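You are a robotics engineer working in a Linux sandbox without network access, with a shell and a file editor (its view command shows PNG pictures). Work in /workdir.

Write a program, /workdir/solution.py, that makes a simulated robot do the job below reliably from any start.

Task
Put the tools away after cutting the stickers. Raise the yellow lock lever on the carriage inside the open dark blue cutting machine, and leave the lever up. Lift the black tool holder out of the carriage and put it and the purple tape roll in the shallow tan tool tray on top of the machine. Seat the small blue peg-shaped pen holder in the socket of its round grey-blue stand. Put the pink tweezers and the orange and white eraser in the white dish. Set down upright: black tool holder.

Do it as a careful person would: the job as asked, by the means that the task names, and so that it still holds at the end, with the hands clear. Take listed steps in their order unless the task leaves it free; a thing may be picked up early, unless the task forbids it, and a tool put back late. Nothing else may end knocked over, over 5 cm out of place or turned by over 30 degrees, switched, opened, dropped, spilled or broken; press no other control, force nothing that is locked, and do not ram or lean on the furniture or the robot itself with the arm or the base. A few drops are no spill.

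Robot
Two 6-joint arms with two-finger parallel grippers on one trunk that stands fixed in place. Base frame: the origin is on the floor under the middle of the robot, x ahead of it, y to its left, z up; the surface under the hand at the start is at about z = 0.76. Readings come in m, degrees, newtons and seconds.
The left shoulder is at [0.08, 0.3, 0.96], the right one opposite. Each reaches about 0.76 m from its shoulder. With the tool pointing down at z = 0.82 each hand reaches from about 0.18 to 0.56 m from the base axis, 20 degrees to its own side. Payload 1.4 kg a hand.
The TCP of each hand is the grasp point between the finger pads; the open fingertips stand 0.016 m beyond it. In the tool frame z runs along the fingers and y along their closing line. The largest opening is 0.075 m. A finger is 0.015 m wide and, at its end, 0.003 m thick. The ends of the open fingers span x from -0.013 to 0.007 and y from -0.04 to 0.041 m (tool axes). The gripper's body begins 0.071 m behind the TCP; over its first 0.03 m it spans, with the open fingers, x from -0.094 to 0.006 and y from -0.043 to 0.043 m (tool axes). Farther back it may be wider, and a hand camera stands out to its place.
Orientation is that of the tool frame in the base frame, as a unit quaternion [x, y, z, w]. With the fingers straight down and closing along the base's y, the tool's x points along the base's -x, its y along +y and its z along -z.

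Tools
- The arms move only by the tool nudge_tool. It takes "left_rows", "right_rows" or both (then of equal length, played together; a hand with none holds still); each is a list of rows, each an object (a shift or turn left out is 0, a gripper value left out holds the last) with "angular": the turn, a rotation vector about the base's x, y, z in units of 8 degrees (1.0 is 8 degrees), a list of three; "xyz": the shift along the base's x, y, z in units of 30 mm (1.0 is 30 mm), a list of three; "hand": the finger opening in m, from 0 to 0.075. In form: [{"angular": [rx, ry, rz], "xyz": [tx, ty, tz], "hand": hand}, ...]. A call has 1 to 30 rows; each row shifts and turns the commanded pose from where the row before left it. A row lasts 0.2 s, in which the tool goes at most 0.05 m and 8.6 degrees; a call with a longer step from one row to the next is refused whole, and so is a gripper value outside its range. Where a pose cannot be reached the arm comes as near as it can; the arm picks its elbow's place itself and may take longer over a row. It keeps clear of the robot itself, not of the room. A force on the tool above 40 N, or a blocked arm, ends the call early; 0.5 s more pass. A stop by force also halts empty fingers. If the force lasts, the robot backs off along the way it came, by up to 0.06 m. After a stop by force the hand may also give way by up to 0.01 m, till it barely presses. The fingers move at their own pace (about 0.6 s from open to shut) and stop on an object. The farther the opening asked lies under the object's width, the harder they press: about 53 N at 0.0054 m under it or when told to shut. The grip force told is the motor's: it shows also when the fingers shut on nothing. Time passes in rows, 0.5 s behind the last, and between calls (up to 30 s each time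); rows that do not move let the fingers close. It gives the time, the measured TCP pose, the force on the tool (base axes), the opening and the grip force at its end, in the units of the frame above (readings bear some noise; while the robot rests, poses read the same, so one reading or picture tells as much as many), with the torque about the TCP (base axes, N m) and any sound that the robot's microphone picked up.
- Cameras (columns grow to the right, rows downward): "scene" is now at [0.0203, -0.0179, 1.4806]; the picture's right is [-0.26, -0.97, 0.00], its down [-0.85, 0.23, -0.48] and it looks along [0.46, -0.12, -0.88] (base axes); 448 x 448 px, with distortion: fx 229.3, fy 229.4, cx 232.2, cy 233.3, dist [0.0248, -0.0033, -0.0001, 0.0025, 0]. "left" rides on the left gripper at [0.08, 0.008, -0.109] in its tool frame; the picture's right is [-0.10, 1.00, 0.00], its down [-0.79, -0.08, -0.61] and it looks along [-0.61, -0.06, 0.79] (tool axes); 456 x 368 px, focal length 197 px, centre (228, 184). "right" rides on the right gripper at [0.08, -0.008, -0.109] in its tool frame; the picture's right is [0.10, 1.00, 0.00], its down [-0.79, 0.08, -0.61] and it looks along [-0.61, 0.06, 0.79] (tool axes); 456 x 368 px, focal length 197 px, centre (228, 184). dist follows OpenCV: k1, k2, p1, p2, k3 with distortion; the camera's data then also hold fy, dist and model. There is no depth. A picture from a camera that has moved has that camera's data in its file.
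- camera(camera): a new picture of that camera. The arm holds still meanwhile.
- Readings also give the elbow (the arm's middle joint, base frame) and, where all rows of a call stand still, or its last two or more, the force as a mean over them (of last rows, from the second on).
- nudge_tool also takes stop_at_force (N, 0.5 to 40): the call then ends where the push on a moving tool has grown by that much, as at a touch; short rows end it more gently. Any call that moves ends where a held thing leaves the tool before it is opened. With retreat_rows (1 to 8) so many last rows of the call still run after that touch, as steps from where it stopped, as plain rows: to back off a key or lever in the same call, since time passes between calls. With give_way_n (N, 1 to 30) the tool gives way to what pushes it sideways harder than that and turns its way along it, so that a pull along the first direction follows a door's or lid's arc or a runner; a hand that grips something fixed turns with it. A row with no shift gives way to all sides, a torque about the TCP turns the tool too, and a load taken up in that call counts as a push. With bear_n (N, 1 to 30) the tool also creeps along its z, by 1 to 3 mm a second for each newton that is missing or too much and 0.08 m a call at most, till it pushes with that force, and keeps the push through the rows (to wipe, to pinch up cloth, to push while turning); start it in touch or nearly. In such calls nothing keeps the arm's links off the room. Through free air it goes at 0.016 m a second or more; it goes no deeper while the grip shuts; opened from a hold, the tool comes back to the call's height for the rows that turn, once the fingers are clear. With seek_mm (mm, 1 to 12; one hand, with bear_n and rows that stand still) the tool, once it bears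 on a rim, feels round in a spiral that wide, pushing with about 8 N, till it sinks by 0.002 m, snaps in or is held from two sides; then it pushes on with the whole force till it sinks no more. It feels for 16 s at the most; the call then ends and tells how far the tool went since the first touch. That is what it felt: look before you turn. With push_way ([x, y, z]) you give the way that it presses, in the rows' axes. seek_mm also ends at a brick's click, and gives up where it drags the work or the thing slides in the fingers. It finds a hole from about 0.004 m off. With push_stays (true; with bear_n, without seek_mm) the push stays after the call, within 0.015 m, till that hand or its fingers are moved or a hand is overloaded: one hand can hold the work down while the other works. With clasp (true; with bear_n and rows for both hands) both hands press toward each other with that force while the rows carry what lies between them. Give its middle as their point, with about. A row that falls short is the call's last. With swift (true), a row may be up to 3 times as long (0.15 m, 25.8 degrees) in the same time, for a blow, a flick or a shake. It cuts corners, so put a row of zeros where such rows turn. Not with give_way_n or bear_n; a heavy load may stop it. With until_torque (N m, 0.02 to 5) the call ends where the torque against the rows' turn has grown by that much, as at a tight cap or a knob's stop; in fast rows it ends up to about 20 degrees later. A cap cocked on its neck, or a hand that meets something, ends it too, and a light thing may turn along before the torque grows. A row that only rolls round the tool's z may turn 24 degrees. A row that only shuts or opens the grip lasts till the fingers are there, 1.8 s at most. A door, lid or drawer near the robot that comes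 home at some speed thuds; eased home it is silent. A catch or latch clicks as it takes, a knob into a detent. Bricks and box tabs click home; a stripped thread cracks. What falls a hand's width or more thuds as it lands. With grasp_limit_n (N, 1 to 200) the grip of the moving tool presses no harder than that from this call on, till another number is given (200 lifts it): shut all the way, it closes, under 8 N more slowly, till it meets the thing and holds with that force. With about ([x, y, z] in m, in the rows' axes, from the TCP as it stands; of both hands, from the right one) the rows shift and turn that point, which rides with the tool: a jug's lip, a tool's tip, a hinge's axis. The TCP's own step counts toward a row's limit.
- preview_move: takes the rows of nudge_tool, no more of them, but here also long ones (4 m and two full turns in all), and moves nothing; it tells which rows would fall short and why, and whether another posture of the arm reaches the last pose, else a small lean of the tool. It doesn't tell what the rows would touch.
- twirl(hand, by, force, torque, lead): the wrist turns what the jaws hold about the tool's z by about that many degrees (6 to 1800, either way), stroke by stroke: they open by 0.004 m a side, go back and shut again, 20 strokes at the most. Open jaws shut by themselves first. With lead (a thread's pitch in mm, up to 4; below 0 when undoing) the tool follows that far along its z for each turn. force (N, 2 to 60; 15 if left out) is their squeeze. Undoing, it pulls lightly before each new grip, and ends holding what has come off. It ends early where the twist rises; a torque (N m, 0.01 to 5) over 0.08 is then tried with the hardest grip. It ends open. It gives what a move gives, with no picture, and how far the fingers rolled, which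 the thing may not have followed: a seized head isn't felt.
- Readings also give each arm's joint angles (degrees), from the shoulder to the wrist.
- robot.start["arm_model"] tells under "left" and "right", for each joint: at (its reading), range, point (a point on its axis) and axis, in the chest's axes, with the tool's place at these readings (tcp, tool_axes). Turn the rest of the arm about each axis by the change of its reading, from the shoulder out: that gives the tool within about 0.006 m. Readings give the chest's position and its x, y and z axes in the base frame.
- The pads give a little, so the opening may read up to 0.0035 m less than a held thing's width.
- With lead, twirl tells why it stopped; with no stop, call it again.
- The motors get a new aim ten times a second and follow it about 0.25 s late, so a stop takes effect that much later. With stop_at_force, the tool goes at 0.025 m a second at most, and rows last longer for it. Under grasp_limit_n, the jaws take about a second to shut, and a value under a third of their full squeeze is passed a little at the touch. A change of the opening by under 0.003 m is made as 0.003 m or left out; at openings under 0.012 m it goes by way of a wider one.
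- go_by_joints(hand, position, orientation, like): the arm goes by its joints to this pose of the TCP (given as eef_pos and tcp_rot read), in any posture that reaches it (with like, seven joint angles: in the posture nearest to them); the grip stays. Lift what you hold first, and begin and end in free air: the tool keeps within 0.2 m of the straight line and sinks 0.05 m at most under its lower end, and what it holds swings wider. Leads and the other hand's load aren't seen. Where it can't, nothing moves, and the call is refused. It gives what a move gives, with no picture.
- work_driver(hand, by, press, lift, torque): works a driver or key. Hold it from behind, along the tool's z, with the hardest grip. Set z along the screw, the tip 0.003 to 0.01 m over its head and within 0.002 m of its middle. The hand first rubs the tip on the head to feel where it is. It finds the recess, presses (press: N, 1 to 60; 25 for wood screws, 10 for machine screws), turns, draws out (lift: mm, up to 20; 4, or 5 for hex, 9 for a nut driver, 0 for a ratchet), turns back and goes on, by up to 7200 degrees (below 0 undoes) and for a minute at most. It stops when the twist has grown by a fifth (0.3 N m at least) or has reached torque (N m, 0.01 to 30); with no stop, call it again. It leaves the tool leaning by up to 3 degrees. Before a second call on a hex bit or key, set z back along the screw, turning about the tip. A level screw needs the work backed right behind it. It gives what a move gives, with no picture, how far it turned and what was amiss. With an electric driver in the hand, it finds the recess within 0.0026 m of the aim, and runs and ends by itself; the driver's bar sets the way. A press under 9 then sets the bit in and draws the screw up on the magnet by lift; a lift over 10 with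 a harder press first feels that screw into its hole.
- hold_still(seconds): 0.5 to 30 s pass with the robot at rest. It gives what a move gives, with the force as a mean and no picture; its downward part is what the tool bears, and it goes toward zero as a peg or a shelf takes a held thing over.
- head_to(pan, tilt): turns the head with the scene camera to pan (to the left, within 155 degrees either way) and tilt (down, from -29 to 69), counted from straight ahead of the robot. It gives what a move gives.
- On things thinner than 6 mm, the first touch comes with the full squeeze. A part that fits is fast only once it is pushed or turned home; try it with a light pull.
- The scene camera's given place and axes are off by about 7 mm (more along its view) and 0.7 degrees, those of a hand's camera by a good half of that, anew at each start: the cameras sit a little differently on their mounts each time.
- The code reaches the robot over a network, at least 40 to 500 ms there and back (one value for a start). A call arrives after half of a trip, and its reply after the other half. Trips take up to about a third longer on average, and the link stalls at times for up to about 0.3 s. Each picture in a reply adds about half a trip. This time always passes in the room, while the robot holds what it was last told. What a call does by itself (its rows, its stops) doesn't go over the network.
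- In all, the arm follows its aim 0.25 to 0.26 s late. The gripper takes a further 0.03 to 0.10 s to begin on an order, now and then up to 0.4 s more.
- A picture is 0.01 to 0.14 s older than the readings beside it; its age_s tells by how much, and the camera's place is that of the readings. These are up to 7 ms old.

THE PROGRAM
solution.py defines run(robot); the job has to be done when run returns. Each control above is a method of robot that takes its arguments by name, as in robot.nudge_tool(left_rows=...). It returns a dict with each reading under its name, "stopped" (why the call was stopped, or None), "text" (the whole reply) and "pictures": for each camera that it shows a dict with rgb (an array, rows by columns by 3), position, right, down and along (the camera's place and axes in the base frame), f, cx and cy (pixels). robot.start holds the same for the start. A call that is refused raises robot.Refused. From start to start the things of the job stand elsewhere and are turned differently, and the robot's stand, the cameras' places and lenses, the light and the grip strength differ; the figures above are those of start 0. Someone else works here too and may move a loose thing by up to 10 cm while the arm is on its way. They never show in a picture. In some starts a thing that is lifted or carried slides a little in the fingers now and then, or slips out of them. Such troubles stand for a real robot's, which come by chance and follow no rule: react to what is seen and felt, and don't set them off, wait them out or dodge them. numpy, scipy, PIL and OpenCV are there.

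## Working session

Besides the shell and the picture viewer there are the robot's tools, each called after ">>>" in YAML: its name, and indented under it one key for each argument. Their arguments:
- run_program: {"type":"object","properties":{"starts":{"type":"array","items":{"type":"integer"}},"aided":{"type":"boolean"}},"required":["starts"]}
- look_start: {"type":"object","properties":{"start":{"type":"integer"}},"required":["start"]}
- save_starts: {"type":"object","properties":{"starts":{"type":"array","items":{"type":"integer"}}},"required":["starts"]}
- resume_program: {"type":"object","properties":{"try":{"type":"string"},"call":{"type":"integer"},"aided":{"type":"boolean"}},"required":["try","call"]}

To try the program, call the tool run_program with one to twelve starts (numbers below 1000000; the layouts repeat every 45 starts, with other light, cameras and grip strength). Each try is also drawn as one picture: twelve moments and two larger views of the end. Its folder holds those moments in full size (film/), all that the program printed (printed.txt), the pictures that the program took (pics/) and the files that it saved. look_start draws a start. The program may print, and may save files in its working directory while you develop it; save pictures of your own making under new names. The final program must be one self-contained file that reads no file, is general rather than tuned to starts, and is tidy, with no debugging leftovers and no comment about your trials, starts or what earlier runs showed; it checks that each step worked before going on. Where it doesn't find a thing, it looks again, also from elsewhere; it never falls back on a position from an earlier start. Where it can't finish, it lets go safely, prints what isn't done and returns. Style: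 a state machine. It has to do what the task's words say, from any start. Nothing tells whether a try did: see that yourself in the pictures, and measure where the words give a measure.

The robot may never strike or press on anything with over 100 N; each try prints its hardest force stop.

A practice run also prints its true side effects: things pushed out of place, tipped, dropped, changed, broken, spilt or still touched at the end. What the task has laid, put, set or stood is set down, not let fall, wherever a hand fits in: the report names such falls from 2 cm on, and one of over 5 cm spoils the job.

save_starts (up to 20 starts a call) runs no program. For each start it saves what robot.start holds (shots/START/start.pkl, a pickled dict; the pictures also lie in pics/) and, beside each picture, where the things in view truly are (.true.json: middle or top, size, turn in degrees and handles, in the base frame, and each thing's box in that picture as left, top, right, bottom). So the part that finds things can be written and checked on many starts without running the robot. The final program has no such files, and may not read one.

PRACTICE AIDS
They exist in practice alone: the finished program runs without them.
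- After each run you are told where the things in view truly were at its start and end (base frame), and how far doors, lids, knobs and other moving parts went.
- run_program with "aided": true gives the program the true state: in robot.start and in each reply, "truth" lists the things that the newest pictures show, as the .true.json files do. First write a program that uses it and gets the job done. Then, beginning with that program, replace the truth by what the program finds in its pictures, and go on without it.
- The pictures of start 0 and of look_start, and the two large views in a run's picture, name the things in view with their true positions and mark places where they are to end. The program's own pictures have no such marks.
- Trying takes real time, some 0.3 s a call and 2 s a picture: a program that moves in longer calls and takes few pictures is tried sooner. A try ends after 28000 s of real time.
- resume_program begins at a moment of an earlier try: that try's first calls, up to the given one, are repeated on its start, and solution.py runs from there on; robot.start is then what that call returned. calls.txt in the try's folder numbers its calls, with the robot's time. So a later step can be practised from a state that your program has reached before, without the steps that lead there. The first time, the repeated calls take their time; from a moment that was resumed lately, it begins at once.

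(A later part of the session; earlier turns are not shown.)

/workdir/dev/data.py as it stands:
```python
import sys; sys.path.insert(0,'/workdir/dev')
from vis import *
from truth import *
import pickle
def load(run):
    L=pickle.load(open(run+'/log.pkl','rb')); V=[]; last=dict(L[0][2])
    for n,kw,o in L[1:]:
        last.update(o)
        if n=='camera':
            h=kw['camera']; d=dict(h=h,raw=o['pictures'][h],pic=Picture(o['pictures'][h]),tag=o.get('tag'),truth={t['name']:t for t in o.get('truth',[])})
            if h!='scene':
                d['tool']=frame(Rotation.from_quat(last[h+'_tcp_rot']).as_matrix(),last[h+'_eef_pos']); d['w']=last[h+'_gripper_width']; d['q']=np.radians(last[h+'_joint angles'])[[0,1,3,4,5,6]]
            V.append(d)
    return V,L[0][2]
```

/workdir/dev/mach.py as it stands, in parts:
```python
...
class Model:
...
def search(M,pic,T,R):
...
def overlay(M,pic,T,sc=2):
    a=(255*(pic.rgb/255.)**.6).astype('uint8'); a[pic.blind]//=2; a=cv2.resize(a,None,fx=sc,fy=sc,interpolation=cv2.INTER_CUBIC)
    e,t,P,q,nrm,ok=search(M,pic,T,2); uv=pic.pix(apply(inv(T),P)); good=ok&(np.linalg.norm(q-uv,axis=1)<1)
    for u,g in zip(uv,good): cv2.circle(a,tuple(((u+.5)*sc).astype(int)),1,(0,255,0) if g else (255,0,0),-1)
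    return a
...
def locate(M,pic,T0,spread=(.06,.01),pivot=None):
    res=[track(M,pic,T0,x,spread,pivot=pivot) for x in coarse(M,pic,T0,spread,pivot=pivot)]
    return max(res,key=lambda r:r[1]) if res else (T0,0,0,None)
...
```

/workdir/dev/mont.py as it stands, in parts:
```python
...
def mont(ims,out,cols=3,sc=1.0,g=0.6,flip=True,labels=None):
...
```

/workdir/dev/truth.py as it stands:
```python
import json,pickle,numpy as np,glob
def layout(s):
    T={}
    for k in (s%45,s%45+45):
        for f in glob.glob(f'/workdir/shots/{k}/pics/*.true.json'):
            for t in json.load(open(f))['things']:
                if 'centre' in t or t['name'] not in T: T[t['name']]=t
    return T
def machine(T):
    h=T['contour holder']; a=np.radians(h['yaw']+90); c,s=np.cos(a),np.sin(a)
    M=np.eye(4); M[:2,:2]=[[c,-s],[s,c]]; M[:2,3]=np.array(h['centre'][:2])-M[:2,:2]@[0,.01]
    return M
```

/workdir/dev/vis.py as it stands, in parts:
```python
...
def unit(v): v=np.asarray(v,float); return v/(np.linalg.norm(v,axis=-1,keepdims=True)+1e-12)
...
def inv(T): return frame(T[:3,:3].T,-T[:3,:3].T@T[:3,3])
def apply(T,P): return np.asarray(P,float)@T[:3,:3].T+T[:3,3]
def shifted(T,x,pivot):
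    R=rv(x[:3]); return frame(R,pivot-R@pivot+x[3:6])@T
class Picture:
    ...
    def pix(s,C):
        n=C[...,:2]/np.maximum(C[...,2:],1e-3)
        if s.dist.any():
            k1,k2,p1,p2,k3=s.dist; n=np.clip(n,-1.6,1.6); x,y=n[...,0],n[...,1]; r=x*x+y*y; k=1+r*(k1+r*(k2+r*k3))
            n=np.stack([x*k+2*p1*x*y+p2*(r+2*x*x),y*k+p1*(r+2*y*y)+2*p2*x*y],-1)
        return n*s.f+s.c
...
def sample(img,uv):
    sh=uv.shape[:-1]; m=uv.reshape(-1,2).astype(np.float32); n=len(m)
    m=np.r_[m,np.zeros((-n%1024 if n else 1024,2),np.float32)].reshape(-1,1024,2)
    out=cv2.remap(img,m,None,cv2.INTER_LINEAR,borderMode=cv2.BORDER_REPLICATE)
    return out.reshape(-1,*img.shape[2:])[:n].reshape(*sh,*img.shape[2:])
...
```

```bash
cd /workdir/dev; cat mach.py; cat mont.py
```

```text
import sys; sys.path.insert(0,'/workdir/dev')
from vis import *
import pickle,os
# name, a, b, ridge
E0=[('coverback',(-58,225,795),(-58,-225,795),0),
('strip',(-196.5,208,794),(-196.5,-208,794),1),
('coverL',(-192,228,794),(-75,228,795),0),
('coverR',(-75,-228,795),(-192,-228,794),0),
('lineL',(-178,171.5,794),(-76,171.5,795),1),
('lineR',(-178,-171.5,794),(-76,-171.5,795),1),
('text',(-143.5,76,794),(-143.5,-76,794),1),
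('bed',(-37,215,793),(-37,-215,793),0),
('rod',(33,150,807.5),(33,-150,807.5),1),
('lip',(17,210,877.5),(17,-210,877.5),0),
('top',(22,210,894),(22,-20,894),0),
('sideL',(20.5,229,808),(20.5,229,874),0),
('sideR',(20.5,-229,874),(20.5,-229,808),0),
('topL',(25,228,894),(115,228,895),0),
('trayF',(38,192,897),(38,8,897),0),
('trayB',(108,192,885),(108,8,885),0),
('carT',(16,29,869),(16,-7,869),0),
('carL',(15,33.5,824),(15,33.5,864),0),
('carR',(15,-11.5,864),(15,-11.5,850),0),
('padL',(-22,182,803),(-22,222,803),0),
('padR',(-22,-222,803),(-22,-182,803),0),
('panelF',(27,-45,906),(27,-215,906),0),
]
BOX=np.array([[(-13,-14,800),(13,26,853)],[(17,-14,820),(40,36,869)],[(19,-228,880),(37,228,894)],[(-25,230,760),(125,266,893)],[(-25,-266,760),(125,-230,893)],[(-50,230,760),(0,266,835)],[(-50,-266,760),(0,-230,835)],[(31,-222,897),(120,-32,905)]])/1e3
class Model:
    def __init__(s):
        s.name=[e[0] for e in E0]; s.A=np.array([e[1] for e in E0])/1e3; s.B=np.array([e[2] for e in E0])/1e3
        s.ridge=np.array([e[3] for e in E0],bool); s.sig=np.zeros((len(E0),2))
def samples(M,pic,T,gap=7):
    "T: camera in machine frame"
    W=inv(T); t=np.linspace(0,1,120)[None,:,None]
    P=M.A[:,None]+(M.B-M.A)[:,None]*t; C=apply(W,P); uv=pic.pix(C)
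    d=np.gradient(uv,axis=1); ok=pic.sees(uv,4)&(C[...,2]>.03)
    s=np.cumsum(np.linalg.norm(d,axis=2)*ok,1); ok[:,1:]&=np.diff((s/gap+.5).astype(int),axis=1)>0; ok[:,0]=False
    e,k=np.nonzero(ok); v=~hidden(T[:3,3],P[e,k],BOX); e,k=e[v],k[v]
    return e,t[0,k,0],P[e,k],unit(d[e,k])
def profiles(pic,uv,tan,R):
    o=np.arange(-R-4,R+4.01,.5); nrm=tan[:,::-1]*[-1,1]
    G=uv[:,None,None]+o[None,:,None,None]*nrm[:,None,None]+np.arange(-3,3.1,1.5)[None,None,:,None]*tan[:,None,None]
    F=sample(np.dstack([pic.lum,pic.blue]),G).mean(2)
    F=F/(gaussian_filter1d(F[...,:1],5,axis=1)+15)
    return o,nrm,F,sample(np.dstack([pic.lum,pic.blue]),G).mean(2)
def responses(M,e,raw):
    n=gaussian_filter1d(raw[...,:1],5,axis=1)+15
    step=gaussian_filter1d(raw,1.8,axis=1,order=1)*4.5
    ridge=-gaussian_filter1d(raw,2.6,axis=1,order=2,truncate=6)*14
    return np.where(M.ridge[e,None,None],ridge,step),n
def search(M,pic,T,R):
    e,t,P,tan=samples(M,pic,T); uv=pic.pix(apply(inv(T),P))
    o,nrm,_,raw=profiles(pic,uv,tan,R)
    r,n=responses(M,e,raw); sig=M.sig[e]
    r=(r*sig[:,None]).sum(2)/(sig**2).sum(1)[:,None]; rn=r/n[...,0]
    peak=np.zeros_like(r,bool); peak[:,1:-1]=(r[:,1:-1]>r[:,:-2])&(r[:,1:-1]>=r[:,2:])
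    sc=np.minimum(rn,1)*np.exp(-.5*(o/R)**2)*peak*(abs(o)<=R)
    k=np.clip(sc.argmax(1),1,len(o)-2); i=np.arange(len(k))
    a,b,c=r[i,k-1],r[i,k],r[i,k+1]; off=o[k]+.25*(a-c)/np.minimum(a-2*b+c,-1e-6)
    ok=(sc[i,k]>0)&(rn[i,k]>.35)
    return e,t,P,uv+np.clip(off,-R-1,R+1)[:,None]*nrm,nrm,ok
def track(M,pic,T0,x=None,sig=(.05,.01),Rs=(5,3,2,2),pivot=None):
    pivot=T0[:3,3]+.13*T0[:3,2] if pivot is None else pivot; x=np.zeros(6) if x is None else x.copy(); S=np.repeat(sig,3)
    for R in Rs:
        e,t,P,q,nrm,ok=search(M,pic,shifted(T0,x,pivot),R)
        if ok.sum()<10: return shifted(T0,x,pivot),0,0,None
        f=lambda x:((pic.pix(apply(inv(shifted(T0,x,pivot)),P[ok]))-q[ok])*nrm[ok]).sum(1)
        w0=1/np.sqrt(1+np.bincount(e[ok])[e[ok]]/8)
        for _ in range(3):
            r=f(x); J=np.array([(f(x+d)-r)/1e-5 for d in np.eye(6)*1e-5]).T
            w=w0**2/(1+(r/(.25*R))**2)/.4**2; H=J.T@(w[:,None]*J)+np.diag(1/S**2)
            x=x-np.linalg.solve(H,J.T@(w*r)+x/S**2)
    r=f(x)
    return shifted(T0,x,pivot),(abs(r)<1).sum()/len(e),len(e),dict(e=e[ok],t=t[ok],q=q[ok],n=nrm[ok],r=r,cov=np.linalg.inv(H),x=x)
def overlay(M,pic,T,sc=2):
    a=(255*(pic.rgb/255.)**.6).astype('uint8'); a[pic.blind]//=2; a=cv2.resize(a,None,fx=sc,fy=sc,interpolation=cv2.INTER_CUBIC)
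    e,t,P,q,nrm,ok=search(M,pic,T,2); uv=pic.pix(apply(inv(T),P)); good=ok&(np.linalg.norm(q-uv,axis=1)<1)
    for u,g in zip(uv,good): cv2.circle(a,tuple(((u+.5)*sc).astype(int)),1,(0,255,0) if g else (255,0,0),-1)
    return a
def learn(M,D):
    S=[[] for _ in M.A]
    for d in D:
        pic=d['pic']; e,t,P,tan=samples(M,pic,d['T']); o,nrm,_,raw=profiles(pic,pic.pix(apply(inv(d['T']),P)),tan,2)
        r,n=responses(M,e,raw); r=(r/n)[:,abs(o)<=(2 if not M.sig.any() else .6)]
        for k in set(e):
            m=r[e==k].mean(0); S[k].append(m[np.linalg.norm(m,axis=1).argmax()])
    for k in range(len(S)): M.sig[k]=np.median(S[k],0)
    return S
def refine(M,D,anchor=1.):
    "joint least squares of the line offsets and the camera poses"
    dirs=unit(M.B-M.A); U=unit(np.cross(dirs,[.3,.31,.9])); Wd=np.cross(dirs,U); ne=len(M.A)
    H=np.eye(2*ne)/.004**2; g=np.zeros(2*ne); keep=[]
    for d in D:
        o=d.get('o')
        if o is None: continue
        T=d['T'];pic=d['pic'];e=o['e']; P=M.A[e]+(M.B-M.A)[e]*o['t'][:,None]; piv=T[:3,3]+.13*T[:3,2]
        f=lambda x,dP=0:((pic.pix(apply(inv(shifted(T,x,piv)),P+dP))-o['q'])*o['n']).sum(1)
        z=np.zeros(6); r=f(z); Jc=np.array([(f(dd)-r)/1e-5 for dd in np.eye(6)*1e-5]).T
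        Je=np.zeros((len(e),2*ne)); i=np.arange(len(e))
        Je[i,2*e]=(f(z,U[e]*1e-5)-r)/1e-5; Je[i,2*e+1]=(f(z,Wd[e]*1e-5)-r)/1e-5
        w=1/(1+np.bincount(e)[e]/8)/(1+(r/.5)**2)/.4**2
        S=np.repeat(d['sig'],3); Hc=Jc.T@(w[:,None]*Jc)+np.diag(1/S**2); gc=Jc.T@(w*r)+o['x']/S**2; Hx=Je.T@(w[:,None]*Jc)
        H+=Je.T@(w[:,None]*Je)-Hx@np.linalg.solve(Hc,Hx.T); g+=Je.T@(w*r)-Hx@np.linalg.solve(Hc,gc)
    dx=-np.linalg.solve(H,g).reshape(-1,2); dP=U*dx[:,:1]+Wd*dx[:,1:]
    M.A=M.A+dP; M.B=M.B+dP
    return abs(dP).max()
def report(M,D):
    for k,n in enumerate(M.name):
        r=np.concatenate([d['o']['r'][d['o']['e']==k] for d in D if d.get('o')])
        pv=[np.median(d['o']['r'][d['o']['e']==k]) for d in D if d.get('o') and (d['o']['e']==k).sum()>2]
        print('%-9s'%n,np.round(M.A[k]*1e3,1),np.round(M.sig[k],2),len(r),'rms %.2f view-rms %.2f'%(np.sqrt((r**2).mean()),np.sqrt(np.mean(np.square(pv)))))
def coarse(M,pic,T0,spread=(.06,.01),rng=np.random.default_rng(0),pivot=None):
    "best few starting offsets by a shrinking random search"
    pivot=T0[:3,3]+.13*T0[:3,2] if pivot is None else pivot
    e,t,P,tan=samples(M,pic,T0,14)
    if len(e)<8: return []
    nrm=tan[:,::-1]*[-1,1]; S=np.repeat(spread,3); sig=M.sig[e]/(M.sig[e]**2).sum(1)[:,None]
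    w=1/np.sqrt(np.bincount(e)[e]); X=rng.normal(size=(3000,6))*S*.7; X[0]=0
    img=np.dstack([pic.lum,pic.blue]); rid=M.ridge[e]
    for level,(blur,step) in enumerate(((2.5,.25),(1.8,.12),(1.2,.06),(1.,.03))):
        g=cv2.GaussianBlur(img,(0,0),blur); d=1.3*blur+.5
        Rm=Rotation.from_rotvec(X[:,:3]).as_matrix()
        Q=np.einsum('kji,knj->kni',Rm,P[None]-pivot-X[:,None,3:])+pivot
        uv=pic.pix(apply(inv(T0),Q))
        a=sample(g,uv-d*nrm);b=sample(g,uv);c=sample(g,uv+d*nrm)
        r=np.where(rid[:,None],(2*b-a-c)*blur*.8,(c-a)*1.1)/((a+b+c)[...,:1]/3+15)
        sc=(np.clip((r*sig).sum(2),-.3,.9)*pic.sees(uv))@w/w.sum()-.004*((X/S)**2).sum(1)
        o=np.argsort(-sc)
        if level==3: break
        best=X[o[:60]]; X=np.r_[best,np.repeat(best,20,0)+rng.normal(size=(1200,6))*S*step]
    out=[]
    for i in o[:400]:
        if all(np.abs((X[i]-y)/S).max()>.3 for y in out): out.append(X[i])
        if len(out)==4: break
    return out
def locate(M,pic,T0,spread=(.06,.01),pivot=None):
    res=[track(M,pic,T0,x,spread,pivot=pivot) for x in coarse(M,pic,T0,spread,pivot=pivot)]
    return max(res,key=lambda r:r[1]) if res else (T0,0,0,None)
def finger_blind(pic,w,Tc):
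    "Tc: camera in tool frame"
    m=np.zeros((pic.h,pic.w),np.uint8); W=inv(Tc)
    parts=[[(x,y,z) for x in(-.094,.008) for y in(-.05,.05) for z in(-.069,-.085)]]
    for s in(-1,1):
        a=s*(w/2-.001)
        parts.append([(x,a+s*y,z) for xs,ys,z in(((-.014,.008),(0,.005),.017),((-.05,.008),(0,.027),-.035),((-.07,.008),(0,.027),-.071)) for x in xs for y in ys])
    for P in parts:
        cv2.fillConvexPoly(m,cv2.convexHull(np.round(pic.pix(apply(W,P))).astype(np.int32)),1)
    pic.blind=cv2.dilate(m,np.ones((11,11)))>0
import sys,glob,numpy as np,cv2
def mont(ims,out,cols=3,sc=1.0,g=0.6,flip=True,labels=None):
    T=[]
    for i,a in enumerate(ims):
        if isinstance(a,str): 
            lab=a.split('/')[-1]; fl=flip and 'scene' not in a; a=cv2.imread(a)[...,::-1]
        else: lab=str(i); fl=flip
        if labels: lab=str(labels[i])
        if fl: a=a[::-1,::-1]
        a=(255*(a/255.)**g).astype('uint8')
        a=cv2.resize(a,None,fx=sc,fy=sc,interpolation=cv2.INTER_CUBIC)
        cv2.putText(a,lab,(3,14),0,.5,(0,255,0),1)
        T.append(a)
    h=max(t.shape[0] for t in T); w=max(t.shape[1] for t in T)
    rows=-(-len(T)//cols); M=np.zeros((rows*h,cols*w,3),'uint8')
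    for i,t in enumerate(T): M[i//cols*h:i//cols*h+t.shape[0],i%cols*w:i%cols*w+t.shape[1]]=t
    cv2.imwrite(out,M[...,::-1])
if __name__=='__main__':
    mont(sys.argv[3:],'/workdir/view/a.png',int(sys.argv[1]),float(sys.argv[2]))
```

View /workdir/start0/pics/000_scene.png

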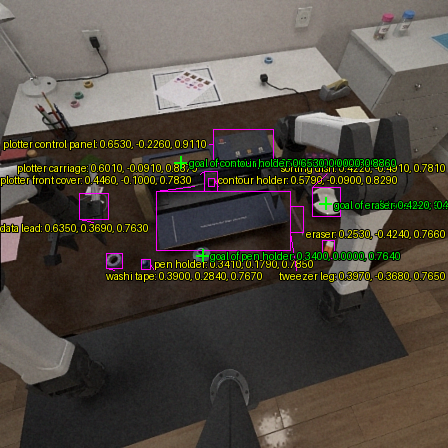

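```bash
cd /workdir/dev; python -c "
from data import *
from mont import mont
V,s=load('/workdir/runs/008_start7')
for i,v in enumerate(V): print(i,v['h'],v['tag'],end=' | ')
I=[v for v in V if v['tag'] in('near',)]+[v for v in V if v['tag']=='pen holder']+[v for v in V if v['tag']=='holder stand'][-1:]
mont([v['pic'].rgb for v in I],'/workdir/view/a.png',3,1.2)
print(s['truth'])
"
```

```text
0 left f75 | 1 left f40 | 2 left f20 | 3 left f0 | 4 right f75 | 5 right f40 | 6 right f20 | 7 right f0 | 8 scene park | 9 left machine | 10 left machine | 11 left machine | 12 left machine | 13 left machine | 14 left machine | 15 left machine | 16 left machine | 17 left machine | 18 left near | 19 left near | 20 left near | 21 left near | 22 left near | 23 left washi tape | 24 left washi tape | 25 left washi tape | 26 left pen holder | 27 left pen holder | 28 left pen holder | 29 left holder stand | 30 left holder stand | 31 left holder stand | 32 right machine | 33 right machine | 34 right machine | 35 right machine | 36 right machine | 37 right machine | 38 right machine | 39 right machine | 40 right machine | 41 right craft tweezers | 42 right craft tweezers | 43 right craft tweezers | 44 right eraser | 45 right eraser | 46 right eraser | 47 right sorting dish | 48 right sorting dish | 49 right sorting dish | 50 scene end | [{'name': 'washi tape', 'centre': [0.464, 0.474, 0.767], 'size': [0.046, 0.045, 0.015], 'yaw': 81.0, 'tilt': 0, 'foot_top_z': [0.76, 0.775]}, {'name': 'plotter tool tray', 'top': [0.753, 0.15, 0.886], 'size': [0.21, 0.068], 'yaw': -90.0}, {'name': 'holder lock lever', 'centre': [0.678, 0.046, 0.84], 'handles': [[0.671, 0.045, 0.845]], 'moves': 'turns', 'axis': [0.0, 0.0, 1.0], 'pivot': [0.692, 0.046, 0.838], 'now': 0.0, 'shut_open': [0.0, 75.0]}, {'name': 'contour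 holder', 'centre': [0.679, 0.06, 0.829], 'size': [0.027, 0.027, 0.05], 'yaw': -90.0, 'tilt': 0, 'foot_top_z': [0.804, 0.854]}, {'name': 'pen holder', 'centre': [0.438, 0.232, 0.785], 'size': [0.027, 0.027, 0.05], 'yaw': 30.0, 'tilt': 0, 'foot_top_z': [0.76, 0.81]}, {'name': 'holder stand', 'top': [0.44, 0.15, 0.764], 'size': [0.018, 0.018], 'yaw': -90.0}, {'name': 'craft tweezers', 'centre': [0.441, -0.046, 0.761], 'size': [0.126, 0.01, 0.001], 'yaw': -93.0, 'tilt': 0, 'foot_top_z': [0.76, 0.761]}, {'name': 'sorting dish', 'centre': [0.495, -0.294, 0.781], 'size': [0.12, 0.117, 0.041], 'yaw': 115.0, 'tilt': 0, 'foot_top_z': [0.76, 0.801]}, {'name': 'eraser', 'centre': [0.359, -0.19, 0.766], 'size': [0.062, 0.022, 0.012], 'yaw': -161.0, 'tilt': 0, 'foot_top_z': [0.76, 0.772]}, {'name': 'holder stand', 'centre': [0.44, 0.15, 0.775], 'size': [0.06, 0.06, 0.03], 'yaw': -90.0, 'tilt': 0, 'foot_top_z': [0.76, 0.79]}, {'name': 'tweezer leg', 'centre': [0.441, -0.039, 0.765], 'moves': 'turns', 'axis': [1.0, -0.05, 0.0], 'pivot': [0.444, 0.017, 0.761], 'now': -0.0, 'shut_open': [0.0, 3.0]}, {'name': 'plotter front cover', 'centre': [0.546, 0.05, 0.783], 'handles': [[0.478, 0.057, 0.793]], 'moves': 'turns', 'axis': [0.0, -1.0, 0.0], 'pivot': [0.612, 0.05, 0.782], 'now': 119.6, 'shut_open': [0.0, 120.0]}, {'name': 'notebook cover', 'centre': [0.712, -0.408, 0.772], 'handles': [[0.699, -0.459, 0.772]], 'moves': 'turns', 'axis': [-0.97, 0.25, 0.0], 'pivot': [0.726, -0.357, 0.771], 'now': -0.0, 'shut_open': [0.0, 180.0]}, {'name': 'flowered notebook', 'centre': [0.712, -0.408, 0.765], 'size': [0.105, 0.148, 0.01], 'yaw': -104.0, 'tilt': 0, 'foot_top_z': [0.76, 0.77]}, {'name': 'start key', 'centre': [0.721, -0.09, 0.91], 'handles': [[0.721, -0.09, 0.911]], 'moves': 'slides', 'axis':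 [0.21, 0.0, -0.98], 'now': -0.0, 'shut_open': [0.0, 0.002]}, {'name': 'plotter carriage', 'centre': [0.701, 0.059, 0.837], 'moves': 'slides', 'axis': [0.0, -1.0, 0.0], 'now': 0.09, 'shut_open': [-0.052, 0.252]}]
```

View /workdir/view/a.png

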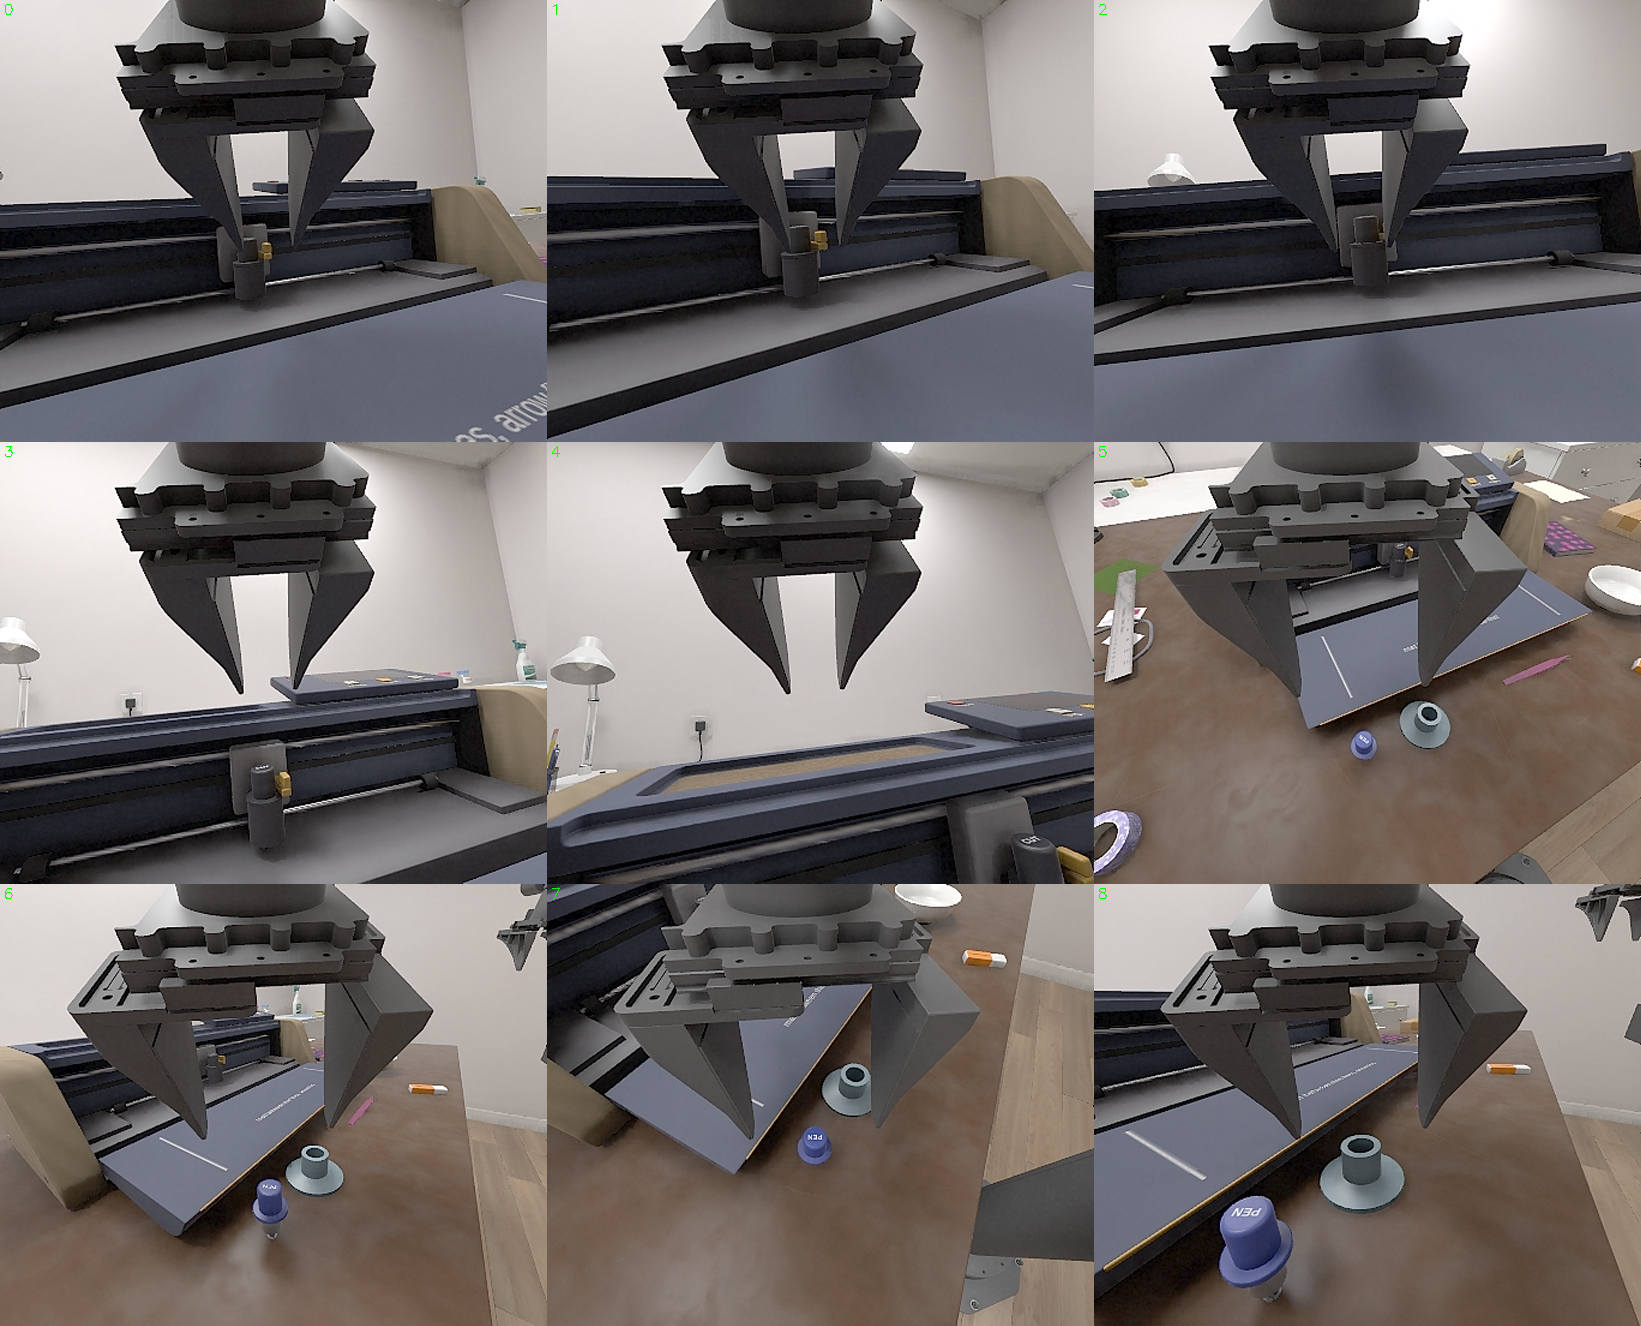

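```bash
cd /workdir/dev; python -c "
from data import *
from mont import mont
I=[]
for s in (7,30,29):
  V,st=load('/workdir/runs/008_start%d'%s)
  for i in (0,2,7):
    v=V[i]; I.append(v['pic'].rgb[130:368,50:406]); print(s,v['h'],v['w'],np.round((inv(v['tool'])@v['pic'].T)[:3,3],4),v['pic'].f,v['pic'].c)
mont(I,'/workdir/view/a.png',3,1.5)
"
```

```text
7 left 0.0751 [ 0.0795  0.0077 -0.1093] [196.9 196.9] [227.5 183.5]
7 left 0.02 [ 0.0799  0.0078 -0.1091] [196.9 196.9] [227.5 183.5]
7 right 0.0 [ 0.0803 -0.0081 -0.1096] [196.9 196.9] [227.5 183.5]
30 left 0.075 [ 0.08    0.0081 -0.109 ] [196.9 196.9] [227.5 183.5]
30 left 0.02 [ 0.0796  0.0076 -0.109 ] [196.9 196.9] [227.5 183.5]
30 right 0.0 [ 0.0805 -0.0085 -0.1092] [196.9 196.9] [227.5 183.5]
29 left 0.0749 [ 0.0805  0.0081 -0.1095] [196.9 196.9] [227.5 183.5]
29 left 0.0201 [ 0.0807  0.0078 -0.1094] [196.9 196.9] [227.5 183.5]
29 right 0.0 [ 0.0807 -0.0073 -0.1093] [196.9 196.9] [227.5 183.5]
```

View /workdir/view/a.png

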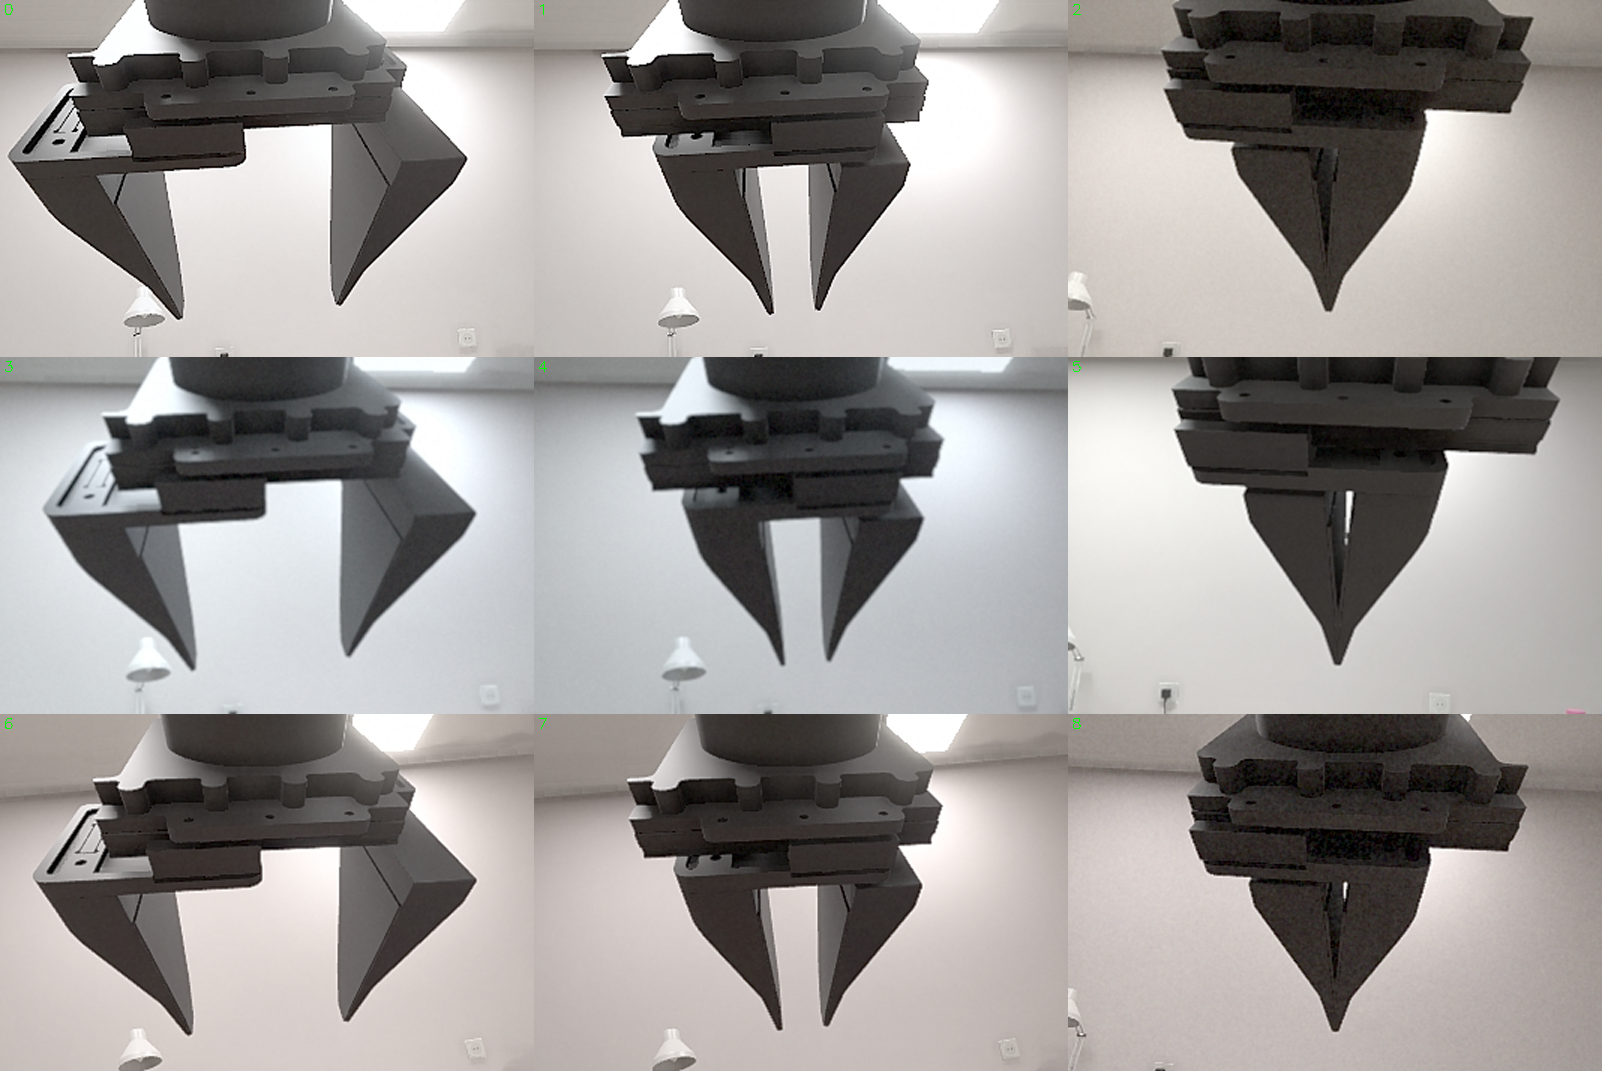

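```bash
cd /workdir/dev; cat > grip.py <<'E'
from data import *
from scipy.optimize import least_squares
from mont import mont
G=[]
for s in (7,30,29,23,3,37):
    V,st=load('/workdir/runs/008_start%d'%s)
    for k in (0,4):
        G.append(dict(T=inv(V[k]['tool'])@V[k]['pic'].T,pics=[(v['pic'],v['w']) for v in V[k:k+4]],id=(s,V[k]['h'])))
def uv(u,v,col=0): return np.array([405-((u-534*col+.5)/1.5-.5),367-((v+.5)/1.5-.5)])
pic=G[0]['pics'][0][0]; T=G[0]['T']
def ray(p): return T[:3,:3]@np.r_[(p-pic.c)/pic.f,1]
def tri(a,b,sg):
    o1=T[:3,3]-[0,sg*.0375,0]; o2=T[:3,3]-[0,sg*.01,0]; d1,d2=ray(uv(*a)),ray(uv(*b,1))
    t=np.linalg.lstsq(np.c_[d1,-d2],o2-o1,rcond=None)[0]; return (o1+t[0]*d1+o2+t[1]*d2)/2
if __name__=='__main__':
  for n,a,b,sg in [('Ltip',(178,319),(771,314),1),('Lcorner',(10,157),(654,147),1),('Lbend',(56,214),(678,208),1),('Rtip',(339,305),(818,310),-1),('Rcorner',(467,159),(909,164),-1),('Rbend',(430,204),(893,208),-1),('rack',(243,163),(877,155),1),('Lin',(165,172),(760,168),1),('Rin',(331,170),(809,168),-1),('Lin2',(184,300),(774,298),1),('Rin2',(331,280),(813,286),-1)]:
    print(n,np.round(tri(a,b,sg)*1e3,1))
  I=[G[k]['pics'][j][0].rgb[140:290,100:360] for k in (0,3) for j in (0,1)]
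  mont(I,'/workdir/view/a.png',2,3.2,g=.45)
E
python grip.py
```

```text
Ltip [ 7.5  4.8 12.1]
Lcorner [  3.8  28.2 -69. ]
Lbend [  0.3  29.9 -47. ]
Rtip [ 5.4  2.  15.5]
Rcorner [  6.  -20.5 -62. ]
Rbend [ -4.  -25.  -37.5]
rack [  6.3 -30.4 -65.2]
Lin [-43.1   4.5 -32.5]
Rin [-46.    1.6 -28.1]
Lin2 [-3.   3.1 13.3]
Rin2 [-9.1  2.8 14.6]
```

View /workdir/view/a.png

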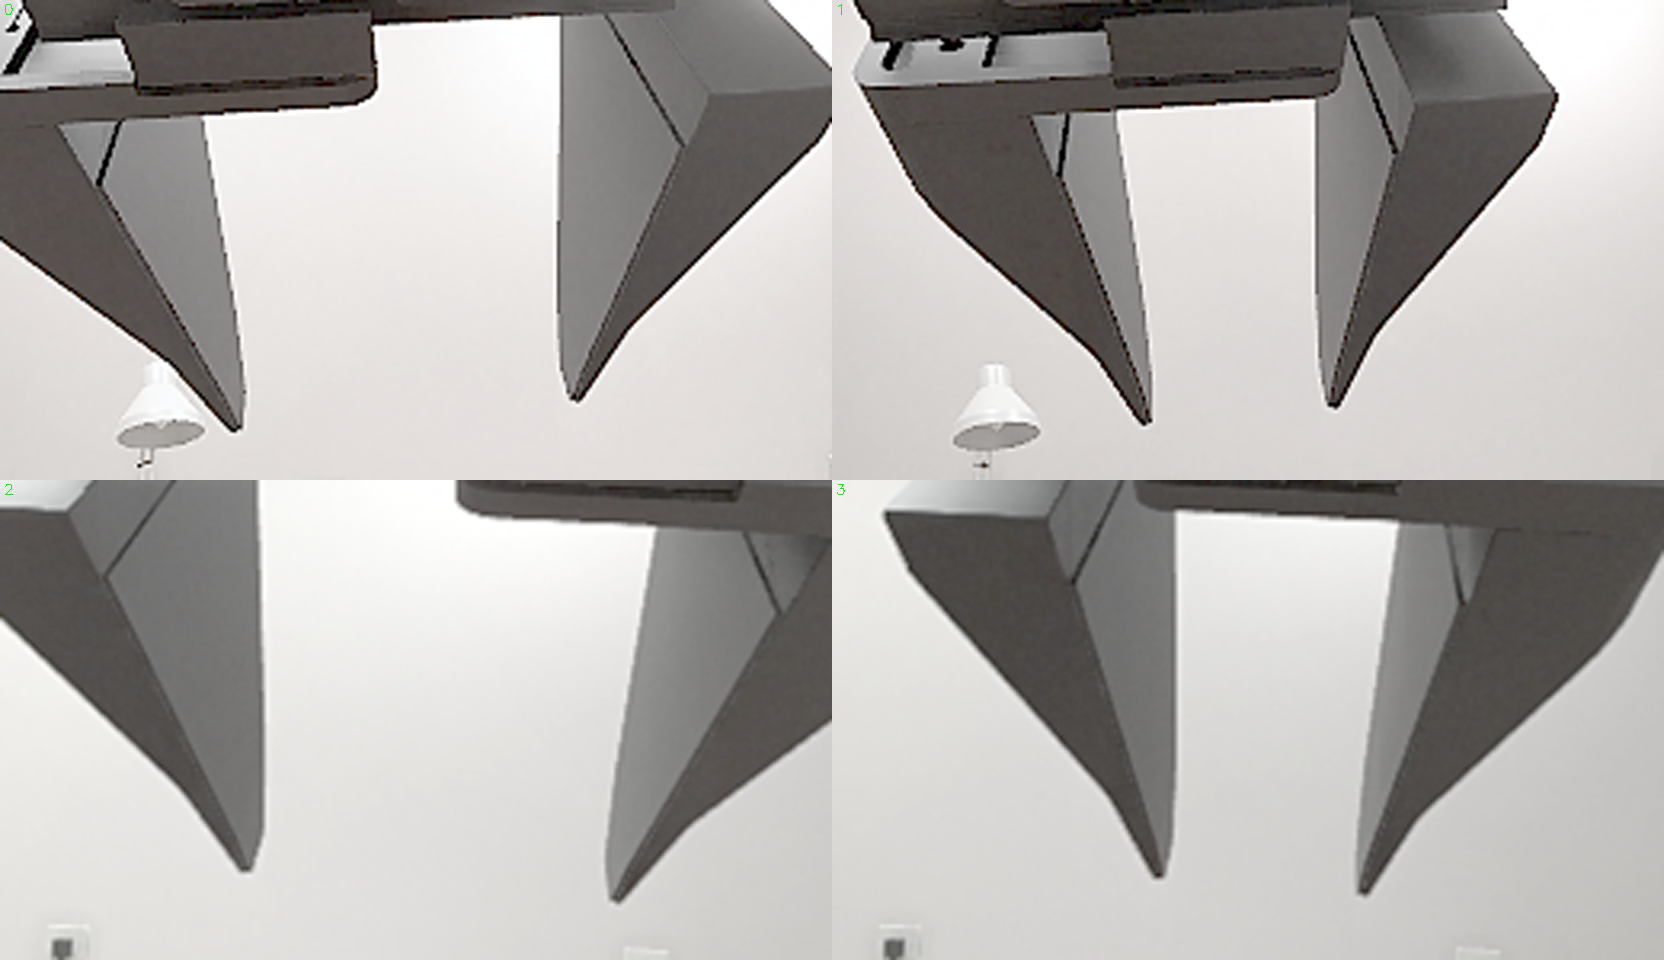

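```bash
cd /workdir/dev; cat > grip2.py <<'E'
from grip import *
import mach
from mach import Model,locate,track,overlay,search
mach.BOX=np.zeros((0,2,3))
# one finger (y>0), offsets from the half opening
F=np.array([[(-40,1.5,-28),(-11,0.3,9)],[(6,19,-42),(6,5.5,-7)],[(6,4,-1),(6,2.3,14)]])/1e3
def model(F,w):
    M=Model(); A=F+[0,w/2,0]; B=(A*[1,-1,1])[:,::-1]; E=np.r_[A,B]
    M.A,M.B=E[:,0],E[:,1]; M.ridge=np.zeros(6,bool); M.name=list('abcdef'); M.sig=np.tile(np.array([[-1,0],[1,0],[1,0]])*SG,(2,1)); return M
for SG in (1.,-1.):
    print(SG,locate(model(F,.075),G[0]['pics'][0][0],G[0]['T'],(.007,.004),pivot=G[0]['T'][:3,3])[1])
SG=float(sys.argv[1])
for g in G:
    T,sc,n,o=locate(model(F,.075),g['pics'][0][0],g['T'],(.007,.005),pivot=g['T'][:3,3]); g['x']=o['x']; print(g['id'],round(sc,2),n,np.round(o['x']*[57,57,57,1e3,1e3,1e3],1))
for it,R in enumerate((4,3,2,2)):
    O=[]
    for k,g in enumerate(G):
        T=shifted(g['T'],g['x'],g['T'][:3,3])
        for j,(pic,w) in enumerate(g['pics']):
            e,t,P,q,nrm,ok=search(model(F,w),pic,T,R)
            if j>=2: ok&=e%3>0
            O.append((k,pic,w,e[ok],t[ok],q[ok],nrm[ok]))
    F0=F.copy()
    def res(z):
        F1=F0+z[:18].reshape(3,2,3); X=z[18:].reshape(-1,6); r=[]
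        for k,pic,w,e,t,q,n in O:
            M=model(F1,w); P=M.A[e]+(M.B-M.A)[e]*t[:,None]
            d=((pic.pix(apply(inv(shifted(G[k]['T'],X[k],G[k]['T'][:3,3])),P))-q)*n).sum(1)/.5
            r.append(d/(1+d*d)**.25)
        d=unit(F0[:,1]-F0[:,0])[:,None]
        return np.concatenate(r+[(X/np.repeat([.005,.003],3)).ravel(),z[:18]/.02,(z[:18].reshape(3,2,3)*d).sum(2).ravel()/1e-4])
    s=least_squares(res,np.r_[np.zeros(18),np.ravel([g['x'] for g in G])],x_scale=1e-3,max_nfev=8)
    F=F0+s.x[:18].reshape(3,2,3)
    for g,x in zip(G,s.x[18:].reshape(-1,6)): g['x']=x
    print(R,len(s.fun),np.sqrt((s.fun**2).mean())*.5)
print(np.round(F*1e3,1))
for g in G:
    T,sc,n,o=locate(model(F,.075),g['pics'][0][0],g['T'],(.005,.004),pivot=g['T'][:3,3]); Tb=shifted(g['T'],g['x'],g['T'][:3,3])
    print(g['id'],round(sc,2),np.round(g['x']*[57,57,57,1e3,1e3,1e3],1),'tcp diff',np.round((Tb@inv(T))[:3,3]*1e3,2))
pickle.dump((F,{g['id']:shifted(g['T'],g['x'],g['T'][:3,3]) for g in G}),open('mounts.pkl','wb'))
mont([overlay(model(F,G[k]['pics'][j][1]),G[k]['pics'][j][0],shifted(G[k]['T'],G[k]['x'],G[k]['T'][:3,3]),3)[420:870,250:1130] for k in (2,3) for j in (0,3)],'/workdir/view/a.png',2,.9,g=1)
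E
python grip2.py 1 2>&1 | head -3
```

```text
1.0 0.9487179487179487
-1.0 0
(7, 'left') 0.95 39 [-0.1 -0.3  0.1  1.3 -3.9 -3. ]
```

```bash
cd /workdir/dev; time python grip2.py 1 2>&1 | tail -n +3
```

```text
(7, 'left') 0.95 39 [-0.1 -0.3  0.1  1.3 -3.9 -3. ]
(7, 'right') 1.0 44 [ 0.3 -0.2 -0.1 -4.7 -1.5  5.7]
(30, 'left') 0.95 38 [ 0.  -0.2  0.   3.9  1.8 -3.5]
(30, 'right') 0.98 44 [ 0.  -0.2 -0.  -5.   2.6  8.6]
(29, 'left') 0.95 38 [-0.  -0.2  0.   0.2  0.3 -4.6]
(29, 'right') 0.95 41 [-0.  -0.3  0.  -3.2  0.5 -1.6]
(23, 'left') 1.0 39 [ 0.2 -0.2 -0.  -1.9 -4.6 -2.7]
(23, 'right') 1.0 41 [ 0.1 -0.1 -0.1 -0.1  4.6  1.1]
(3, 'left') 0.97 38 [-0.  -0.3  0.  -0.6  3.2 -5.1]
(3, 'right') 0.97 38 [-0.1 -0.1  0.1  2.3 -5.1 -5.9]
(37, 'left') 1.0 38 [-0.1 -0.2  0.1  1.6 -0.6 -6.9]
(37, 'right') 0.98 40 [-0.  -0.1  0.   4.1 -0.4  1. ]
4 1477 0.35715192624773406
3 1514 0.35911254908996115
2 1495 0.35653367598292773
2 1503 0.35794006158260194
[[[-41.4   1.7 -26.9]
  [ -9.9  -0.2   8.1]]

 [[  8.2  18.1 -42.3]
  [  7.6   4.5  -7.4]]

 [[  7.8   4.5  -0.9]
  [  7.9   1.6  13.9]]]
(7, 'left') 0.95 [-0.2 -0.1  0.1  1.5 -4.1 -1.5] tcp diff [-0.04  0.03 -0.2 ]
(7, 'right') 0.98 [ 0.4  0.1 -0.  -4.6 -1.   7. ] tcp diff [-0.05 -0.03 -0.15]
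(30, 'left') 1.0 [-0.1 -0.1 -0.   4.1  1.5 -2.1] tcp diff [-0.18  0.01 -0.06]
(30, 'right') 0.98 [ 0.2  0.1  0.3 -4.9  3.6  9.9] tcp diff [-0.09  0.18 -0.11]
(29, 'left') 1.0 [-0.1 -0.2 -0.1  0.3 -0.2 -2.8] tcp diff [-0.26 -0.03  0.15]
(29, 'right') 0.98 [ 0.1 -0.1  0.1 -3.1  1.   0.3] tcp diff [-0.23  0.05  0.19]
(23, 'left') 1.0 [ 0.3  0.  -0.  -1.8 -4.5 -1.4] tcp diff [-0.03  0.   -0.23]
(23, 'right') 1.0 [ 0.2  0.2 -0.  -0.   4.9  2.3] tcp diff [-0.08 -0.01 -0.09]
(3, 'left') 1.0 [-0.2 -0.2 -0.1 -0.2  2.6 -3.9] tcp diff [-0.02 -0.05 -0.35]
(3, 'right') 0.97 [ 0.1  0.1  0.3  2.5 -4.2 -4.6] tcp diff [-0.05  0.11 -0.13]
(37, 'left') 1.0 [-0.2 -0.  -0.2  1.8 -1.4 -5.5] tcp diff [-0.1  -0.15 -0.18]
(37, 'right') 0.98 [0.2 0.1 0.4 4.2 0.8 2.1] tcp diff [-0.01  0.15 -0.2 ]
real	0m11.296s
user	0m14.532s
sys	0m0.148s
```

View /workdir/view/a.png

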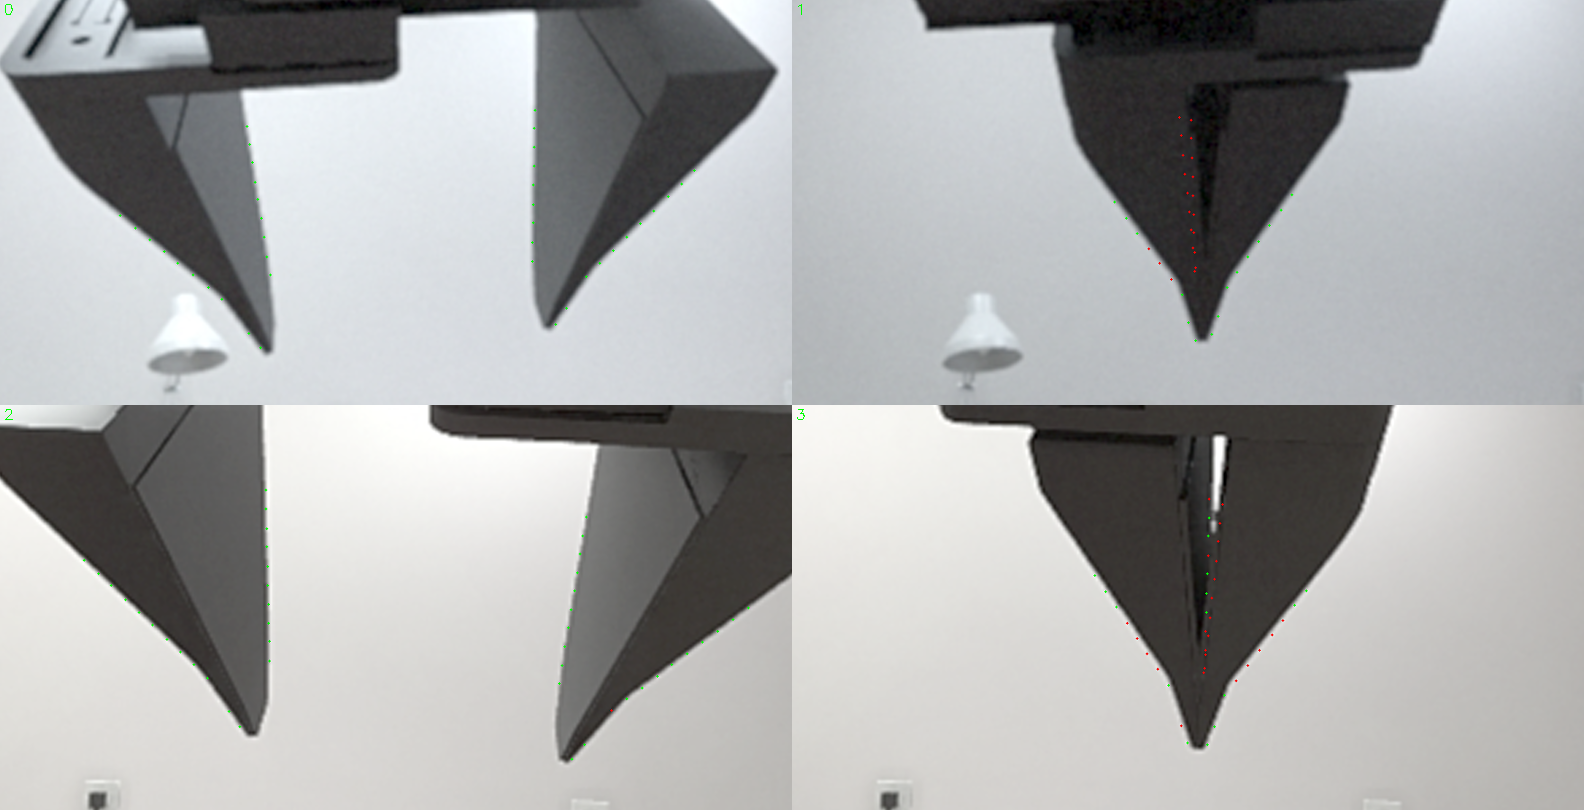

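```bash
cd /workdir/dev; cat > t1.py <<'E'
from grip import *
F,MT=pickle.load(open('mounts.pkl','rb'))
Z=[]
for g in G:
    T=MT[g['id']]; pic,w=g['pics'][1]; 
    for sg in(1,-1):
        z=np.arange(.008,.024,.0001); P=np.c_[z*0+.0078,z*0+sg*(w/2+.0005),z]
        l=sample(pic.lum,pic.pix(apply(inv(T),P))); Z.append(z[np.argmax(gaussian_filter1d(l,6,order=1))])
print(np.round(np.array(Z)*1e3,1))
D=pickle.load(open('/tmp/D.pkl','rb')); print(len(D),D[0].keys())
E
python t1.py
```

```text
[11.2 11.1 11.7 11.6 12.9 12.3 11.9 11.9 12.1 11.7 11.9 11.9 11.8 11.5
 11.6 11.7 12.  12.  12.  12.3 12.3 12.1 11.5 11.7]
138 dict_keys(['h', 'raw', 'pic', 'tag', 'truth', 'tool', 'w', 'q', 'T0', 's', 'TM', 'sig', 'T', 'ok', 'n', 'o'])
```

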